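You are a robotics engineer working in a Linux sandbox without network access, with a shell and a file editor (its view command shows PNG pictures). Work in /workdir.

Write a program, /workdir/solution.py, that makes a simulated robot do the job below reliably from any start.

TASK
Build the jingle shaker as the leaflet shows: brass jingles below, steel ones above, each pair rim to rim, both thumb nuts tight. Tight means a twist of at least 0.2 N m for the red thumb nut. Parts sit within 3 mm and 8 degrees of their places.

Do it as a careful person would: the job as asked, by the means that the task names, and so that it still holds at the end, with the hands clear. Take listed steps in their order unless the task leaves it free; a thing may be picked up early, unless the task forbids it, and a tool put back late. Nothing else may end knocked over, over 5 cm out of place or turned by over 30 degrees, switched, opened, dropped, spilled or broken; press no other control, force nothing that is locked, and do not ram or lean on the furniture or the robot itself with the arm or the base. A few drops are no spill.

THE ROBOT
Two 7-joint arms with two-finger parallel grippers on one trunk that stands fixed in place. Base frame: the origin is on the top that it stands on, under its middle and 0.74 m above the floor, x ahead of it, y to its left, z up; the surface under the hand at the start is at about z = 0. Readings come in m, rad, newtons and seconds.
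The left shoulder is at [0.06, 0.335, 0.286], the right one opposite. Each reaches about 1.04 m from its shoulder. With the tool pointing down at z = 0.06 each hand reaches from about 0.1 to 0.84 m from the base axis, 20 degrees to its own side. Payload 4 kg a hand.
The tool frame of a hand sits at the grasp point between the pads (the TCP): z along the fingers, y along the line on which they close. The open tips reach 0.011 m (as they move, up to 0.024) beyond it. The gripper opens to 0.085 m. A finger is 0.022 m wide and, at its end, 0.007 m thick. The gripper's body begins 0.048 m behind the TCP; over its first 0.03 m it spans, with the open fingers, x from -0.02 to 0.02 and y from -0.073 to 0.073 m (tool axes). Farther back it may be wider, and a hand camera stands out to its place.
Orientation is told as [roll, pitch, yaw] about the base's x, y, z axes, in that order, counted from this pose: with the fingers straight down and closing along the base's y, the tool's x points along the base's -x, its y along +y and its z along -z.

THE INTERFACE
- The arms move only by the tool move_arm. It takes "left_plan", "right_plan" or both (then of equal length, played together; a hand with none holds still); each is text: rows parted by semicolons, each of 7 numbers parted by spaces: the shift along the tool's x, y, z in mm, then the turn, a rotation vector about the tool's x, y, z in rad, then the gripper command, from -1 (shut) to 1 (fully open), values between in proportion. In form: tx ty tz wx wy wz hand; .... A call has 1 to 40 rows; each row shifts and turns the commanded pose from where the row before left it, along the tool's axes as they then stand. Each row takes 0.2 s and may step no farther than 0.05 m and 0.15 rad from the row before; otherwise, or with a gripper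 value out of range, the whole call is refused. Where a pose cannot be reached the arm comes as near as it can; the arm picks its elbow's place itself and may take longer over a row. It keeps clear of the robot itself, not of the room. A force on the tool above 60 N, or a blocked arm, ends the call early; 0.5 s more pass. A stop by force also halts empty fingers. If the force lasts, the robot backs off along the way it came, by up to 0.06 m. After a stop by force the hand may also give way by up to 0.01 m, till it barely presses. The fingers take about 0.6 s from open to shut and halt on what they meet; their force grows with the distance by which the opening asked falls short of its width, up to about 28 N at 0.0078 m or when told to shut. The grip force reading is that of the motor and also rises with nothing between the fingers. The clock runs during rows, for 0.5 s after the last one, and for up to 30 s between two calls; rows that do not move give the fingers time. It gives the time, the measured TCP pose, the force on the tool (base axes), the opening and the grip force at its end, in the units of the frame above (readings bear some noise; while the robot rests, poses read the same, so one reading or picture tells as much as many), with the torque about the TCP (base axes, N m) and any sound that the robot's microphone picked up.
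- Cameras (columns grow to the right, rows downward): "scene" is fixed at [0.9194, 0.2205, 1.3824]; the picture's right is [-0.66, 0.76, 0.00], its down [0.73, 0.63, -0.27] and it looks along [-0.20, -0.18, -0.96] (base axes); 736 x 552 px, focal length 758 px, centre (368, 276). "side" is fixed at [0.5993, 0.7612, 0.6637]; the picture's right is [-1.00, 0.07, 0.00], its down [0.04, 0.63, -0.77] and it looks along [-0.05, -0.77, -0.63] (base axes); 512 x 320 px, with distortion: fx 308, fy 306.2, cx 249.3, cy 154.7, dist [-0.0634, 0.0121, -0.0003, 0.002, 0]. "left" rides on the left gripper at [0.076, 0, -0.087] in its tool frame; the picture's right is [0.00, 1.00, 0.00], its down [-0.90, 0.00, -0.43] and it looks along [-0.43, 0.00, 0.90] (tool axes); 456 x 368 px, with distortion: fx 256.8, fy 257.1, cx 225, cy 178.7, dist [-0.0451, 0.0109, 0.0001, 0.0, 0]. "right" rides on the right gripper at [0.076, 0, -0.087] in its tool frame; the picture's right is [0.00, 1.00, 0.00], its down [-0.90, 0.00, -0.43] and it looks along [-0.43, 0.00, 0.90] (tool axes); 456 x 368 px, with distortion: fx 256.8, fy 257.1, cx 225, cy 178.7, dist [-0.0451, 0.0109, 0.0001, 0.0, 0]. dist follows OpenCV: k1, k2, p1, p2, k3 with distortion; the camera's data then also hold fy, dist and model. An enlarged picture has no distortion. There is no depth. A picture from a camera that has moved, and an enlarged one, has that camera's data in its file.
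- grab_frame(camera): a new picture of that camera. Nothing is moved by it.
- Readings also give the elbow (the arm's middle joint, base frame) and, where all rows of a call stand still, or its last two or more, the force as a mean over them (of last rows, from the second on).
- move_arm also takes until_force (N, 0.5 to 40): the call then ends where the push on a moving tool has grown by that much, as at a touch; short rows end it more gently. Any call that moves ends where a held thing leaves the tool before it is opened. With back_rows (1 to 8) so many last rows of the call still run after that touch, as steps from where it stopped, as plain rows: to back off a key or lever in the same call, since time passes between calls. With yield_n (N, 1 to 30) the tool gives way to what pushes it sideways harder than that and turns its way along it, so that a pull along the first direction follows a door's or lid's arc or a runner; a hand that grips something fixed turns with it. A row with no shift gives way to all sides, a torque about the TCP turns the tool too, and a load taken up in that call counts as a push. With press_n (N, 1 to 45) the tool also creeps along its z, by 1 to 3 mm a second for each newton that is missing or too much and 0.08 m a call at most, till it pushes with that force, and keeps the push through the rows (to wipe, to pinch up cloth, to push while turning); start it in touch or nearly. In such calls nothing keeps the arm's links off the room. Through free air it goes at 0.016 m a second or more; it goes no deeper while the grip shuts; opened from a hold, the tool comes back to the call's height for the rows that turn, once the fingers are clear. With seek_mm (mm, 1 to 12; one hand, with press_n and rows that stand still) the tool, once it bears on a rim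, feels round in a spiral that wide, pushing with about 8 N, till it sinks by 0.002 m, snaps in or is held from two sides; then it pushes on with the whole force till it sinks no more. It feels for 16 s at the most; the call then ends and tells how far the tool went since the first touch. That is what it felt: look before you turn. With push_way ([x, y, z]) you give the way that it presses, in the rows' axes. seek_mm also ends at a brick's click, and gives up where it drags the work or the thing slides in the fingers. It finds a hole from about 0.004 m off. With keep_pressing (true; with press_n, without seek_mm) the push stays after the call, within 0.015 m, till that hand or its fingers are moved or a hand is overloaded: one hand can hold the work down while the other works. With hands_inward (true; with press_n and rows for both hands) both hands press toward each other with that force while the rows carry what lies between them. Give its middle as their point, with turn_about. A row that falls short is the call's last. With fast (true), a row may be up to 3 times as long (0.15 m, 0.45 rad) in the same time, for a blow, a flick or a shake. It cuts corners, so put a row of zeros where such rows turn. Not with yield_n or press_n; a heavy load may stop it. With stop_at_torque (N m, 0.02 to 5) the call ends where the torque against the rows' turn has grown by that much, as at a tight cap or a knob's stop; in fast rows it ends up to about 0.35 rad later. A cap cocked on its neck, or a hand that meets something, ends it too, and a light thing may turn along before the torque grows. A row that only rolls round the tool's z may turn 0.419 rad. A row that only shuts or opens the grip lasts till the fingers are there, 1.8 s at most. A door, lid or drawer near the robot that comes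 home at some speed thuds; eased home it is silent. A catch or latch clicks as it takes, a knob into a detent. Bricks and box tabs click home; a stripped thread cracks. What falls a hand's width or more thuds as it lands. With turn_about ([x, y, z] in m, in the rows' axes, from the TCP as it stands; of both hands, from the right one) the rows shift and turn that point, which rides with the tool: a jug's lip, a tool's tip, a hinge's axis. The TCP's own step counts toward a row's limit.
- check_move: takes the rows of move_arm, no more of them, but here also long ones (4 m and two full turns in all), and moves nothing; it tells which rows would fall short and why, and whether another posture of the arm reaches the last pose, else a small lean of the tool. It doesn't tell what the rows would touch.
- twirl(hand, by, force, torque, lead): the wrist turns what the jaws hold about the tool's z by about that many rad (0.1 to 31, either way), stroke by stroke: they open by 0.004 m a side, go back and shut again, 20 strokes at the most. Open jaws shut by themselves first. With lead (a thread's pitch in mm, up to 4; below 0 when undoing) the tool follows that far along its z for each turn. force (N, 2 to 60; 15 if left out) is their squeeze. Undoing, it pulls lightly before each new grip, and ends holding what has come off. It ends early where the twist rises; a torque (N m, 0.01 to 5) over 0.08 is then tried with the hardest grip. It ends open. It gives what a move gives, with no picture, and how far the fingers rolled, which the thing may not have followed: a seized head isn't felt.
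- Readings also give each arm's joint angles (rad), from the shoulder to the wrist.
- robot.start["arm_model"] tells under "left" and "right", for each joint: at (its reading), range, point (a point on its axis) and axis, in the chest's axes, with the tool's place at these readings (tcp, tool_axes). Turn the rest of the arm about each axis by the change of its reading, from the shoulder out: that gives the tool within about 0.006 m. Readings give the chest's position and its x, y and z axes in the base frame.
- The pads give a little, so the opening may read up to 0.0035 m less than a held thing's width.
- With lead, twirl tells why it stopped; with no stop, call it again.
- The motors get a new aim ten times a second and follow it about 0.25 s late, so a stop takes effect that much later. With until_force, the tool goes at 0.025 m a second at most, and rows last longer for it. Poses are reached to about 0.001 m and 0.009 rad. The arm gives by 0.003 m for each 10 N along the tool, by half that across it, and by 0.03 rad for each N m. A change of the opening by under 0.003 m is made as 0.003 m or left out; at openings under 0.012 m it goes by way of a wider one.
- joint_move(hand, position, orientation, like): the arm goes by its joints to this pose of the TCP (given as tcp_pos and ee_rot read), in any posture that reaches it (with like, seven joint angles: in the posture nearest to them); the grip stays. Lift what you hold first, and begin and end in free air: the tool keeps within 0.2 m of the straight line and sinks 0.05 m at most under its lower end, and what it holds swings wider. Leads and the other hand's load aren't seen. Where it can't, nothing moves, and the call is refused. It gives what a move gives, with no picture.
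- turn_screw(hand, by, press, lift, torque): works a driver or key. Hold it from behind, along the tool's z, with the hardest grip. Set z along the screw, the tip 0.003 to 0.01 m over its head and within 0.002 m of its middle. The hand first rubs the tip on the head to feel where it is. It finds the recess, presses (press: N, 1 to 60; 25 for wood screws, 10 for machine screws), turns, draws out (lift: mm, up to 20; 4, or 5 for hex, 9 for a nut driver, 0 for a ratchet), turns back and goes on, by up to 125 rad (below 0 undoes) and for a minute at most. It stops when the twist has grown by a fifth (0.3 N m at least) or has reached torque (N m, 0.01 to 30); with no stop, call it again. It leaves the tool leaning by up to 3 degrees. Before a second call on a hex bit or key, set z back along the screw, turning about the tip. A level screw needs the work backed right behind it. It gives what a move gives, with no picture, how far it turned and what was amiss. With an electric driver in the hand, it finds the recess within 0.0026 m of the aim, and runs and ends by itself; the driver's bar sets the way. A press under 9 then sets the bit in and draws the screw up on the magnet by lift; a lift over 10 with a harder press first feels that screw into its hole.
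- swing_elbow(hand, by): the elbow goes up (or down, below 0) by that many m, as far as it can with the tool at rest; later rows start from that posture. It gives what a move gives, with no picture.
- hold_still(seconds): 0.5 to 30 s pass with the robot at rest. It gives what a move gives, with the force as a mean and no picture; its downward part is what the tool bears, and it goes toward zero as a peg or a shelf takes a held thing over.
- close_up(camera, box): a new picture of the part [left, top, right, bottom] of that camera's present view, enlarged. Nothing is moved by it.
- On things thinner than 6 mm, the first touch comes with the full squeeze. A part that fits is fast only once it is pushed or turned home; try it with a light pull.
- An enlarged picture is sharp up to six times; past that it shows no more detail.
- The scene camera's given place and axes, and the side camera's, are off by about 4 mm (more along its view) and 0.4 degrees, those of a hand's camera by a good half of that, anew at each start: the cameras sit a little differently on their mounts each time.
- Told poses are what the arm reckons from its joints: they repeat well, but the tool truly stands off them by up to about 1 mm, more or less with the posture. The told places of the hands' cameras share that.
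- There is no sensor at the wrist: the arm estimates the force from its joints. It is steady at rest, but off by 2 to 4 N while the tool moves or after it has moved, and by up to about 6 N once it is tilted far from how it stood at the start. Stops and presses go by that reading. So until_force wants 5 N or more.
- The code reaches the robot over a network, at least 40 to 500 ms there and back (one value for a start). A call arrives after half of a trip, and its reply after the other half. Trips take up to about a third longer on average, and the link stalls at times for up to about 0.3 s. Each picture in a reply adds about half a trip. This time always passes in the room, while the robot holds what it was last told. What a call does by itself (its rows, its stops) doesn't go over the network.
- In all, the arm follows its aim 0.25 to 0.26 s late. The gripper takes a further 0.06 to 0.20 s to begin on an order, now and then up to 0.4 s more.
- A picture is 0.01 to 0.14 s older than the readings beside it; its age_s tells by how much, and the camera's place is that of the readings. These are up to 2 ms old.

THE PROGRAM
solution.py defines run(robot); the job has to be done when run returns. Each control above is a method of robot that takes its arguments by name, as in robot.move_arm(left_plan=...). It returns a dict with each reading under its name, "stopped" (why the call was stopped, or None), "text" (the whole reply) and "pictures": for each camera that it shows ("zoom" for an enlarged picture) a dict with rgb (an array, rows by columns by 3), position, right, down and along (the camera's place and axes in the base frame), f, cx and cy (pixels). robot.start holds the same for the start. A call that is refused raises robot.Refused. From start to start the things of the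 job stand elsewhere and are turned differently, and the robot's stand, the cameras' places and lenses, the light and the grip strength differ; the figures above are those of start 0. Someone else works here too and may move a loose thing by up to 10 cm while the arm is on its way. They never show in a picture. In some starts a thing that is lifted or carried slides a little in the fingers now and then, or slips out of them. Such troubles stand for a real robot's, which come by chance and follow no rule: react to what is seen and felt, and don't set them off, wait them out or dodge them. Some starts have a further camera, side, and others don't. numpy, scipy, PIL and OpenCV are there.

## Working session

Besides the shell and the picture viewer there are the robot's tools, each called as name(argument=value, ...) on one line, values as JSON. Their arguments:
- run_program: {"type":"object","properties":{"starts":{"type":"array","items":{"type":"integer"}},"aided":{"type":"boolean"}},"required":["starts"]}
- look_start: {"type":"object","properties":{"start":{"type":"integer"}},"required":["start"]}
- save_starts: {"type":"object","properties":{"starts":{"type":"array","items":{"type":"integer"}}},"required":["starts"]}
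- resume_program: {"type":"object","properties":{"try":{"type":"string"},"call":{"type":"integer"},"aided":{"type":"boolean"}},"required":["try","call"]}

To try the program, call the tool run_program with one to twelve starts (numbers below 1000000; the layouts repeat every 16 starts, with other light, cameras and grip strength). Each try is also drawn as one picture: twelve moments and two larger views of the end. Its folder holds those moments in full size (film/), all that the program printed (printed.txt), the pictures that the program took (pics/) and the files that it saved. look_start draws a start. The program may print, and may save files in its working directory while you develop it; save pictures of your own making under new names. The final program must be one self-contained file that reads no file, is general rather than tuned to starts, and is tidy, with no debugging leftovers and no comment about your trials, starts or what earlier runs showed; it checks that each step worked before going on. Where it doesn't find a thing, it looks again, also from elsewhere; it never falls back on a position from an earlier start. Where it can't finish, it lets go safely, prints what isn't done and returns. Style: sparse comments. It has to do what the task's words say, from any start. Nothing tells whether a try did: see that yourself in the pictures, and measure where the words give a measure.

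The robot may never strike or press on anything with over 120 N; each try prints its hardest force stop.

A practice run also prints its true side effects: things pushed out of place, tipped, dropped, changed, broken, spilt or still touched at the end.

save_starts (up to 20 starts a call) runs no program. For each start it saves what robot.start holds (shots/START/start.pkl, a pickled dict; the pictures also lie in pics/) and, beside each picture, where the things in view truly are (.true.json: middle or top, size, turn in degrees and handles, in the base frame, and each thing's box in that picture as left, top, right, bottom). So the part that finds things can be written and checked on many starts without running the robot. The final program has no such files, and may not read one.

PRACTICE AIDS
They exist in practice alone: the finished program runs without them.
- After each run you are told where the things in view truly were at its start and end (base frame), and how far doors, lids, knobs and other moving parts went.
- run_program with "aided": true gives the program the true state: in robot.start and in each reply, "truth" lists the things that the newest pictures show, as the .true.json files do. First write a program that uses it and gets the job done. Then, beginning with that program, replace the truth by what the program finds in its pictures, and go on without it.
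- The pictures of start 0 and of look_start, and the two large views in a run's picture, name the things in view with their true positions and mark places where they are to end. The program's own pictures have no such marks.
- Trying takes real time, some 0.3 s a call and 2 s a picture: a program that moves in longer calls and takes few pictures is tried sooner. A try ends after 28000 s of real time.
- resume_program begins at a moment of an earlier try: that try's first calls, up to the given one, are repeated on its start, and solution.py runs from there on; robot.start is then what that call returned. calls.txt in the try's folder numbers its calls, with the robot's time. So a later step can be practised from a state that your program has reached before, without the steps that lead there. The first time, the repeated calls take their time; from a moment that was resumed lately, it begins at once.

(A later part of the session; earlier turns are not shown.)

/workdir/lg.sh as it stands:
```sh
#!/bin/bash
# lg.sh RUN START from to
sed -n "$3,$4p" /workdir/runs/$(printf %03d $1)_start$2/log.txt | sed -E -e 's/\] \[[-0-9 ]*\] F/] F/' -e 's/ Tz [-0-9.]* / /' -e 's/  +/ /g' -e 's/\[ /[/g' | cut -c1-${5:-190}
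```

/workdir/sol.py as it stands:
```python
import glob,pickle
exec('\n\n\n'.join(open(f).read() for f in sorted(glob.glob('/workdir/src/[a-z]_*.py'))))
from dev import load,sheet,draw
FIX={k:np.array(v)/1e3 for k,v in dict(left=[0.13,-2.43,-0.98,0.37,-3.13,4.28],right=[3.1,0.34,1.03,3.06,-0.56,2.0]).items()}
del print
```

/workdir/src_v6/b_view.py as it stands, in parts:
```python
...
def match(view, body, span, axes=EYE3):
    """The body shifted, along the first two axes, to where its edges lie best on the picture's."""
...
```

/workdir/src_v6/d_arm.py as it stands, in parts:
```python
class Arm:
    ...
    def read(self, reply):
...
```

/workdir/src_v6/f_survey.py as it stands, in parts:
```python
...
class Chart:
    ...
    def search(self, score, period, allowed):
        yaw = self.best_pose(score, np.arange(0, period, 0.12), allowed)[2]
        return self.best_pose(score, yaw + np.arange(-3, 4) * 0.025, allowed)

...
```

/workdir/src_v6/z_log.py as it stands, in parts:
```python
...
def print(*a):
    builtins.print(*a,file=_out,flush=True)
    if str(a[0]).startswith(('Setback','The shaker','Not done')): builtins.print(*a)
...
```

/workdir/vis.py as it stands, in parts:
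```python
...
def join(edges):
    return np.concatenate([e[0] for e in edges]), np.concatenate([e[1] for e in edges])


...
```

```bash
cd /workdir && python ov.py 25.111 "[169,171,172,173]" 4 0.95; grep -c . runs/025_start111/log.txt; for d in runs/02[245]_start*; do grep -n -B1 "left the tool; the commanded pose is now the measured one$\|slipped out" $d/log.txt | grep -v Setback | grep " [lr] " | grep -v "^--" | sed -E "s/^([0-9]+)[-:] +([lr]) +([0-9.]+) \[([^]]*)\].*/${d:5} \1 \2 \3 \4/" | tail -n +1; done | awk '{print}' | head -70
```

```text
1408
022_start0 97 r 126.7  0.607  -0.2185  0.1393
022_start0 191 r 273.7  0.6038 -0.2355  0.1735
022_start20 96 r 135.4  0.5034 -0.1103  0.1399
022_start20 201 r 285.5  0.432  -0.0907  0.1384
022_start20 282 r 410.2  0.6081 -0.3854  0.1223
022_start20 371 r 531.2 0.5719 0.0285 0.1356
022_start20 471 l 671.4 0.5431 0.2903 0.1407
022_start20 537 r 763.5  0.5011 -0.2196  0.1388
022_start20 735 r 1023.6  0.474  -0.2238  0.1386
022_start27 338 l 458.3  0.588  -0.0729  0.1591
022_start5 64 r 82.3  0.6475 -0.297   0.1394
022_start5 155 r 184.1  0.5632 -0.3441  0.1386
022_start5 272 r 324.2  0.4387 -0.1437  0.1391
022_start5 482 r 703.7 0.599  0.0667 0.1242
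022_start5 620 l 902.0 0.5477 0.2293 0.1878
022_start5 873 r 1173.5 0.6103 0.2058 0.1557
022_start5 989 l 1352.8 0.5712 0.1102 0.1574
022_start5 1102 l 1526.9 0.549  0.2171 0.1929
022_start5 1184 r 1640.9  0.6095 -0.1577  0.1518
022_start5 1279 r 1769.6  0.4012 -0.1462  0.149 
022_start8 518 r 712.7  0.5312 -0.1425  0.1382
022_start8 1148 r 1721.7 0.6013 0.0733 0.15  
024_start0 121 r 153.5  0.469  -0.0226  0.1384
024_start0 215 r 294.6  0.5156 -0.06    0.1402
024_start0 332 r 464.4  0.5557 -0.2097  0.1388
024_start0 419 r 585.6  0.5863 -0.3079  0.0328
024_start0 473 r 669.3  0.583  -0.3052  0.0335
024_start0 544 l 761.0 0.5198 0.1014 0.1544
024_start0 646 l 915.8 0.3838 0.0525 0.1542
024_start0 837 l 1202.9 0.5061 0.3087 0.0658
024_start0 911 r 1304.2 0.4247 0.0085 0.1387
024_start0 991 r 1411.4  0.4772 -0.0496  0.1389
024_start0 1113 r 1568.8  0.4403 -0.1043  0.1388
024_start0 1205 l 1695.9  0.4931 -0.0026  0.1517
024_start0 1284 r 1804.9 0.4676 0.0566 0.0873
024_start0 1401 l 1979.0 0.481  0.1314 0.1551
024_start0 1570 r 2242.8 0.6106 0.0823 0.1555
024_start0 1689 l 2417.8 0.5006 0.3625 0.1416
024_start0 1750 l 2498.7 0.4866 0.2255 0.1451
024_start0 1810 r 2574.8 0.43   0.0996 0.1492
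024_start1 87 r 138.4 0.5618 0.0284 0.1391
024_start1 218 r 354.0  0.5733 -0.195   0.2605
024_start1 309 r 512.6  0.5819 -0.0251  0.0248
024_start1 347 l 585.7  0.5418 -0.0631  0.1527
024_start1 444 r 751.6  0.5828 -0.025   0.0267
024_start1 472 r 805.1 0.5096 0.01   0.1381
024_start1 538 r 915.0  0.4759 -0.0264  0.1525
024_start1 671 l 1137.2  0.4081 -0.0257  0.1544
024_start1 740 l 1252.8 0.5399 0.1555 0.163 
024_start1 813 r 1371.9  0.5558 -0.0256  0.1393
024_start1 907 r 1531.9  0.5104 -0.2285  0.1393
024_start1 1136 l 1876.7  0.6171 -0.0553  0.1459
024_start12 149 r 162.1  0.5751 -0.3511  0.1396
024_start12 265 r 309.4  0.5488 -0.3437  0.1218
024_start12 373 r 438.9  0.5828 -0.1599  0.1557
024_start12 543 l 663.6 0.5061 0.0724 0.1594
024_start2 83 r 135.7  0.4686 -0.1391  0.1388
024_start2 161 r 260.8  0.4729 -0.1151  0.1394
024_start2 243 r 393.9  0.5681 -0.1541  0.2681
024_start2 330 l 539.4  0.4515 -0.1271  0.1517
024_start2 450 r 723.5  0.5753 -0.3847  0.1387
024_start2 553 l 886.2 0.4624 0.0294 0.1538
024_start2 628 l 1010.3 0.481  0.064  0.1599
024_start2 696 r 1122.6  0.5102 -0.2603  0.1386
024_start2 902 r 1410.2  0.4539 -0.1718  0.1382
024_start2 1126 l 1777.3 0.504  0.2721 0.147 
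024_start2 1149 l 1815.2 0.5152 0.3379 0.0703
024_start2 1261 r 2002.2 0.359  0.2397 0.1494
024_start24 671 l 791.2 0.4521 0.1353 0.155 
024_start3 188 r 231.0  0.5214 -0.2321  0.1386
```

View /tmp/a.png

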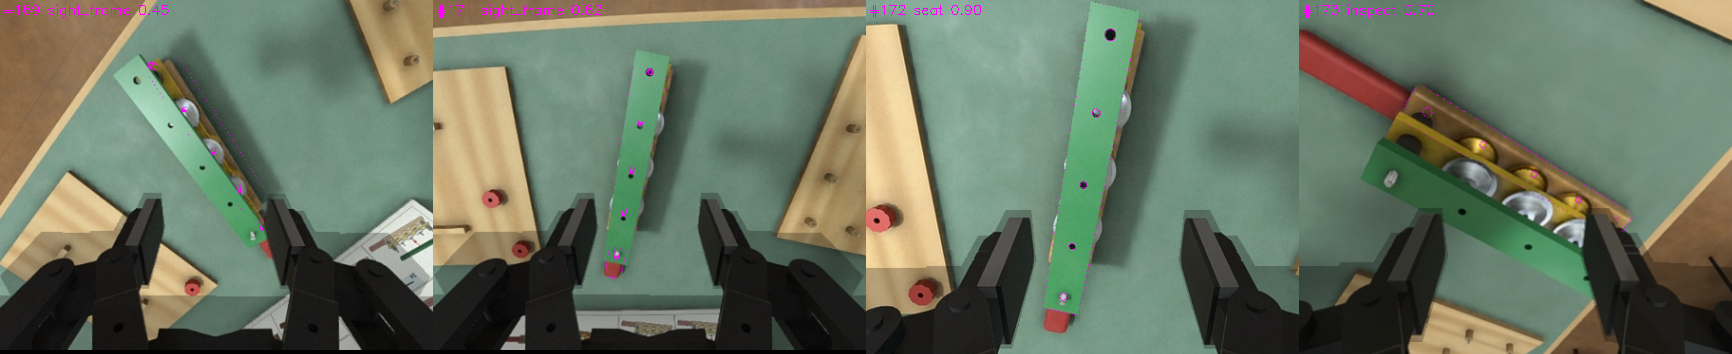

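```bash
cd /workdir && cat > /tmp/noton.py <<'E'
import glob,re,sys
for d in sorted(glob.glob('runs/%s_start*'%sys.argv[1])):
    L=open(d+'/log.txt').read().split('\n')
    for i,l in enumerate(L):
        if l.startswith('NOT ON') or l.startswith('STUCK'):
            mv=[x for x in L[i-5:i] if re.match(r'\s+[lr] ',x)][-3:]
            f=lambda x:' '.join(re.sub(r'\s+',' ',re.search(r' %s \[([^]]*)\]'%k,x).group(1)).strip().join('[]') for k in 'eF')
            h=[x for x in L[i-3:i] if 'FIT hold' in x][-1]
            h=re.sub(r'\s+',' ',h); 
            print(d[14:],i+1,mv[-1].split()[0],' '.join(h.split()[2:5]),'|',' '.join(f(x) for x in mv[1:]),'|',h[h.index(' d ['):].split('yaw')[0],l[:12],l.split()[-2:])
E
python /tmp/noton.py 025; ./lg.sh 25 97 375 412 140 | grep -v travel
```

```text
100 651 l #154 spacer black | [-0.1 -0.4 0.2] [1.1 0.4 1.2] [0.2 -0.5 33.9] [1. 1.6 1.6] |  d [-0.3 -0.2 -0.1] tilt 0.1  STUCK 0.0339 ['STUCK', '0.0339']
100 861 l #189 nut red | [0.5 0.1 0.3] [1.1 -0.5 0.6] [0.4 -0.2 2.5] [0.2 0.6 5.] |  d [0.5 0.3 0.4] tilt 0.4  NOT ON True  ['0.0006', '0.0097']
101 413 l #102 rail yellow | [-0.2 0.2 -0.4] [1.1 -0.8 -0.1] [-0.4 -0.1 0.4] [1.5 0.9 -0.4] |  d [ 0.4 0.3 -2.9] tilt 2.8  NOT ON False ['0.003', '0.0489']
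103 736 l #171 rail green | [0.5 -0.2 0.3] [-0.5 -0.6 -0.8] [1. -0.3 2.7] [-1.8 0.5 2.4] |  d [0.2 0.2 0.4] tilt 2.4  NOT ON True  ['0.0006', '0.0399']
104 799 l #181 nut red | [-0.1 0.2 -0.2] [-0.7 -0.7 0.2] [0.4 0.1 1.8] [-1. -1.4 4.4] |  d [ 0.2 -0.6 0.9] tilt 0.4  NOT ON True  ['0.0011', '0.0051']
104 813 l #186 nut red | [-0. 0.3 -0.3] [-1.4 -1.9 0.4] [0.3 -0.3 2.2] [-3.3 -0.7 5.5] |  d [ 0.5 -0.2 0.5] tilt 0.2  NOT ON True  ['0.0007', '0.0069']
105 639 l #153 spacer black | [0. -0.6 -0.2] [-2.7 0.1 -1.] [-0.1 -0.4 5.4] [-5.4 1.2 9.3] |  d [ 0.1 -0.4 0.4] tilt 0.1  NOT ON True  ['0.0006', '0.0013']
105 651 l #157 spacer black | [0.2 -0. -0.6] [-1. -0.3 -0.4] [0.4 -0.4 5.5] [-3.7 1.5 7.7] |  d [-0. 0.1 -0.1] tilt 0.1  NOT ON True  ['0.0001', '0.0014']
105 805 l #189 nut red | [-0.2 -0.2 -0.3] [-1.6 -0.3 -0.9] [-0. -0.4 1.9] [-2.5 0.9 3.] |  d [0.7 0.1 1. ] tilt 0.7  NOT ON True  ['0.0012', '0.0115']
105 819 l #194 nut red | [0.3 -0.2 0.4] [-2.3 0.3 -1.3] [0.1 -0.3 1.9] [-3.6 2.1 1.8] |  d [0.4 0.1 0.7] tilt 0.7  NOT ON True  ['0.0008', '0.0135']
109 359 l #95 spacer black | [0.3 0.2 -0.6] [0.3 -1.2 2.7] [0.6 -0.5 5.1] [-0.8 0.9 9.9] |  d [-0.1 -0.4 0.4] tilt 0.3  NOT ON True  ['0.0006', '0.0008']
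96 850 l #184 rail green | [0.1 -0.3 0.4] [0.2 -0.6 1.1] [0.4 0.1 2.] [-0.9 -0.3 5.] |  d [-0.2 -0.1 -4.4] tilt 0.6  NOT ON True  ['0.0044', '0.0097']
96 868 l #188 rail green | [0.2 -0. -0.] [0.7 -1. 0.9] [0.7 0.6 2.6] [-0.8 2. 4.9] |  d [ 0.1 -0.2 0.3] tilt 2.7  NOT ON True  ['0.0003', '0.0383']
97 393 l #102 rail yellow | [0.3 0.1 -0.4] [1.1 -0.9 0.8] [0.5 -0.9 7.5] [2.3 -0.7 1.2] |  d [0.4 0.1 0.6] tilt 0.4  NOT ON stopp ['0.0007', '0.0083']
97 411 l #106 rail yellow | [-0. 0. -0.] [1.7 -0.4 1.9] [0.5 -0.9 8.3] [-2.6 0.7 12.9] |  d [ 0. -0. 0.1] tilt 0.7  NOT ON True  ['0.0001', '0.0101']
97 431 l #110 rail yellow | [0.4 0.8 0.4] [0.7 -0.3 -1.7] [0.4 -0.7 7.6] [1.3 -0.5 2.2] |  d [ 0.6 -0.1 0.6] tilt 0.5  NOT ON stopp ['0.0008', '0.0102']
97 449 l #114 rail yellow | [0.1 -0.2 0.5] [0.6 -2. 0.9] [1. -0.8 6.8] [-1.1 1.3 10.3] |  d [ 0.2 -0.6 1.5] tilt 0.7  NOT ON True  ['0.0016', '0.0123']
97 467 l #118 rail yellow | [0.1 -0.4 0.2] [1.4 -2. 0.2] [0.4 -1.2 8.2] [1.1 -0.9 2.2] |  d [ 0.1 -0.1 0.4] tilt 0.7  NOT ON stopp ['0.0004', '0.0075']
97 876 l #196 rail green | [-0.3 -0.2 -0.3] [0.6 0.2 0.9] [0.3 -1.3 2.5] [-0.2 1.2 4.6] |  d [-0.6 0.3 -0. ] tilt 2.7  NOT ON True  ['0.0009', '0.0412']
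97 924 l #207 nut red | [-0.2 -0.3 -0.1] [-0.4 -0.7 0.3] [-0. -0.2 2.6] [-1.7 0. 6.] |  d [ 0.5 -0.2 0.6] tilt 1.0  NOT ON True  ['0.0008', '0.0141']
 l 518.3 [0.525 0.2309 0.1505] e [0.1 -0.1 0.6] F [1.1 -0.1 -2.3] w 0.0324 22.1 q [0.5 0.6 0.3 1.6 -0. 1. -0.3] ed 37 gap 93 
 l 520.2 [0.5511 0.089 0.1647] e [0.6 0. 0.5] F [0.8 -0.6 -0.5] w 0.0324 21.9 q [0.6 0.7 0.3 1.3 -0.1 1.2 -0.6] ed 35 gap 82 
 l 522.1 [0.5711 -0.025 0.1759] e [0.1 -0.3 0.2] F [0. 0.3 -0.5] w 0.0324 21.4 q [0.7 0.9 0.3 1. -0.2 1.3 -0.8] ed 30 gap 68 
 l 523.4 [0.5711 -0.0248 0.1762] e [0.1 -0.1 0.5] F [0. 0.3 -0.5] w 0.0324 21.4 q [0.7 0.9 0.3 1. -0.2 1.3 -0.8] ed 30 gap 68 
 FIT sight_frame #99 frame None score 0.77 [537.4 10.6 0. ] d [0.2 -0.5 -0. ] tilt 0.0 yaw -160.35
 FIT hold #99 rail yellow score 0.82 [569. -25.5 159. ] d [-2.1 -0.8 -3.5] tilt 0.9 yaw -160.55
 FIT bolt #100 frame None score 0.83 [537.4 10.6 0. ] d [-0. 0. 0.] tilt 0.0 yaw -160.31
 l 526.7 [0.4395 0.0454 0.181 ] e [-0.6 -0.4 0.3] F [2.6 -0.7 -1.8] w 0.0324 22.1 q [0.8 0.5 0.3 1.6 -0.1 1. -0.8] ed 32 gap 90 
 l 528.1 [0.4397 0.0454 0.1808] e [-0.4 -0.4 0.1] F [2.6 -0.6 -1.8] w 0.0324 21.7 q [0.8 0.5 0.3 1.6 -0.1 1. -0.8] ed 32 gap 90 
 FIT bolt #101 frame None score 0.87 [537.2 11.6 0. ] d [-0.2 1. 0. ] tilt 0.0 yaw -160.33
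NOTE bolt 0.8653 0.2159 -0.2281
 l 530.8 [0.54 0.0112 0.1809] e [0.8 -0.5 0.2] F [-0.1 -0.3 -0.1] w 0.0324 21.7 q [0.7 0.7 0.3 1.2 -0.2 1.2 -0.8] ed 36 gap 78 
 l 532.8 [0.5393 0.0113 0.1309] e [0.1 -0.4 -0.4] F [2. 0.3 0.9] w 0.0324 22.0 q [0.7 0.8 0.3 1.3 -0.2 1.1 -0.8] ed 38 gap 74 
 l 534.9 [0.5395 0.0118 0.1219] e [0.3 0.1 -0.4] F [1.1 -0.9 0.8] w 0.0324 22.0 q [0.7 0.8 0.3 1.3 -0.2 1.1 -0.8] ed 38 gap 73 
 l 543.7 [0.5397 0.0108 0.1168] e [0.5 -0.9 7.5] F [2.3 -0.7 1.2] w 0.0324 21.6 q [0.7 0.8 0.3 1.3 -0.2 1.1 -0.8] ed 37 gap 72 stopped in ro
 FIT hold #102 rail yellow score 0.79 [538.1 10.3 100.2] d [0.4 0.1 0.6] tilt 0.4 yaw -160.54
NOT ON stopped in row 38 (left hand): the force on the tool changed by as much as was asked; the commanded pose now lies on the row's line, 
 l 546.0 [0.5396 0.0114 0.1452] e [-0.1 0.6 0.2] F [-0.6 1.3 -0.7] w 0.0324 22.1 q [0.7 0.8 0.3 1.3 -0.2 1.1 -0.8] ed 37 gap 75 
 l 547.7 [0.5431 0.0611 0.1797] e [0.2 0.3 0.6] F [1.6 -1.8 -0.6] w 0.0324 22.0 q [0.7 0.7 0.3 1.3 -0.2 1.2 -0.7] ed 36 gap 82 
 l 548.9 [0.5431 0.0609 0.1793] e [0.2 0.1 0.2] F [1.7 -1.8 -0.5] w 0.0324 21.8 q [0.7 0.7 0.3 1.3 -0.2 1.2 -0.7] ed 36 gap 82 
 FIT sight_frame #103 frame None score 0.74 [537.8 10.5 0. ] d [0.5 -0.7 0. ] tilt 0.0 yaw -160.73
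 FIT hold #103 rail yellow score 0.82 [541.2 60.5 162.4] d [-0.3 0.1 -0.3] tilt 0.6 yaw -160.54
 FIT bolt #104 frame None score 0.90 [538.1 9.9 0. ] d [0.3 -0.5 0. ] tilt 0.0 yaw -160.41
 l 552.3 [0.485 -0.0767 0.1798] e [-0.3 -0.4 -0.1] F [0.3 -1.4 -0.1] w 0.0324 21.9 q [0.9 0.8 0.3 1.1 -0.2 1.3 -1. ] ed 32 gap 72 
 l 553.6 [0.4852 -0.0764 0.18 ] e [-0.1 -0.1 0.1] F [0.3 -1.4 -0.1] w 0.0324 22.1 q [0.9 0.8 0.3 1.1 -0.2 1.3 -1. ] ed 32 gap 72 
 FIT bolt #105 frame None score 0.87 [538.1 10.3 0. ] d [0.3 -0.2 -0. ] tilt 0.0 yaw -160.59
NOTE bolt 0.866 0.2159 0.139
 l 556.4 [0.5405 0.0104 0.1802] e [0.5 -0.1 0.3] F [1. -1.7 -1.1] w 0.0324 21.6 q [0.7 0.7 0.3 1.2 -0.2 1.2 -0.8] ed 33 gap 78 
 l 558.4 [0.5396 0.0107 0.1307] e [-0.4 0.2 -0.2] F [0. -0.7 0.6] w 0.0324 21.6 q [0.7 0.8 0.2 1.3 -0.2 1.1 -0.8] ed 34 gap 73 
 l 560.7 [0.54 0.0105 0.1219] e [-0. 0. -0.] F [1.7 -0.4 1.9] w 0.0324 21.7 q [0.7 0.8 0.2 1.3 -0.2 1.1 -0.8] ed 34 gap 73 
 l 569.1 [0.5405 0.0096 0.1172] e [0.5 -0.9 8.3] F [-2.6 0.7 12.9] w 0.0324 21.4 q [0.7 0.8 0.2 1.3 -0.2 1.1 -0.8] ed 33 gap 72 
 FIT hold #106 rail yellow score 0.79 [538.5 9.3 100.4] d [0. -0. 0.1] tilt 0.7 yaw -160.67
NOT ON True 0.0001 0.0101
 l 571.5 [0.5405 0.0107 0.1454] e [0.5 0.2 -0.3] F [2.5 1.8 -0.5] w 0.0324 21.7 q [0.7 0.8 0.2 1.2 -0.2 1.2 -0.8] ed 33 gap 75 
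```

```bash
cd /workdir && ls && wc -l src/*.py && cat build.py
```

```text
build.py
c1.py
c2.py
dev.py
dry.py
ed.py
exp_chaos.py
layouts.pkl
lg.sh
lib0.py
log.txt
mem.sh
mont.py
ov.py
pics
rep.py
rep2.py
replay.py
resume.py
runs
s.py
shots
sol.py
solution.py
src
src_v1
src_v2
src_v3
src_v4
src_v5
src_v6
start0
t1.py
t2.py
t3.py
t4.py
vis.py
   85 src/a_base.py
  156 src/b_view.py
  216 src/c_shapes.py
  185 src/d_arm.py
  100 src/e_locate.py
  125 src/f_survey.py
  123 src/g_plan.py
  212 src/h_bench.py
  597 src/i_job.py
   33 src/z_log.py
 1832 total
import sys,glob,re
args=sys.argv[1:]
final='--final' in args
extra=[a for a in args if not a.startswith('--')]
files=sorted(glob.glob('/workdir/src/[a-y]_*.py'))
text='\n\n\n'.join(open(f).read().strip('\n') for f in files)+'\n'
if final:
    text=''.join(l for l in text.splitlines(True) if not l.rstrip().endswith('# dev'))
else:
    text+='\n\n'+open('/workdir/src/z_log.py').read()
    for e in extra: text+='\n\n'+open(e).read()
open('/workdir/solution.py','w').write(text)
compile(text,'solution.py','exec')
print(len(text.splitlines()),'lines')
```

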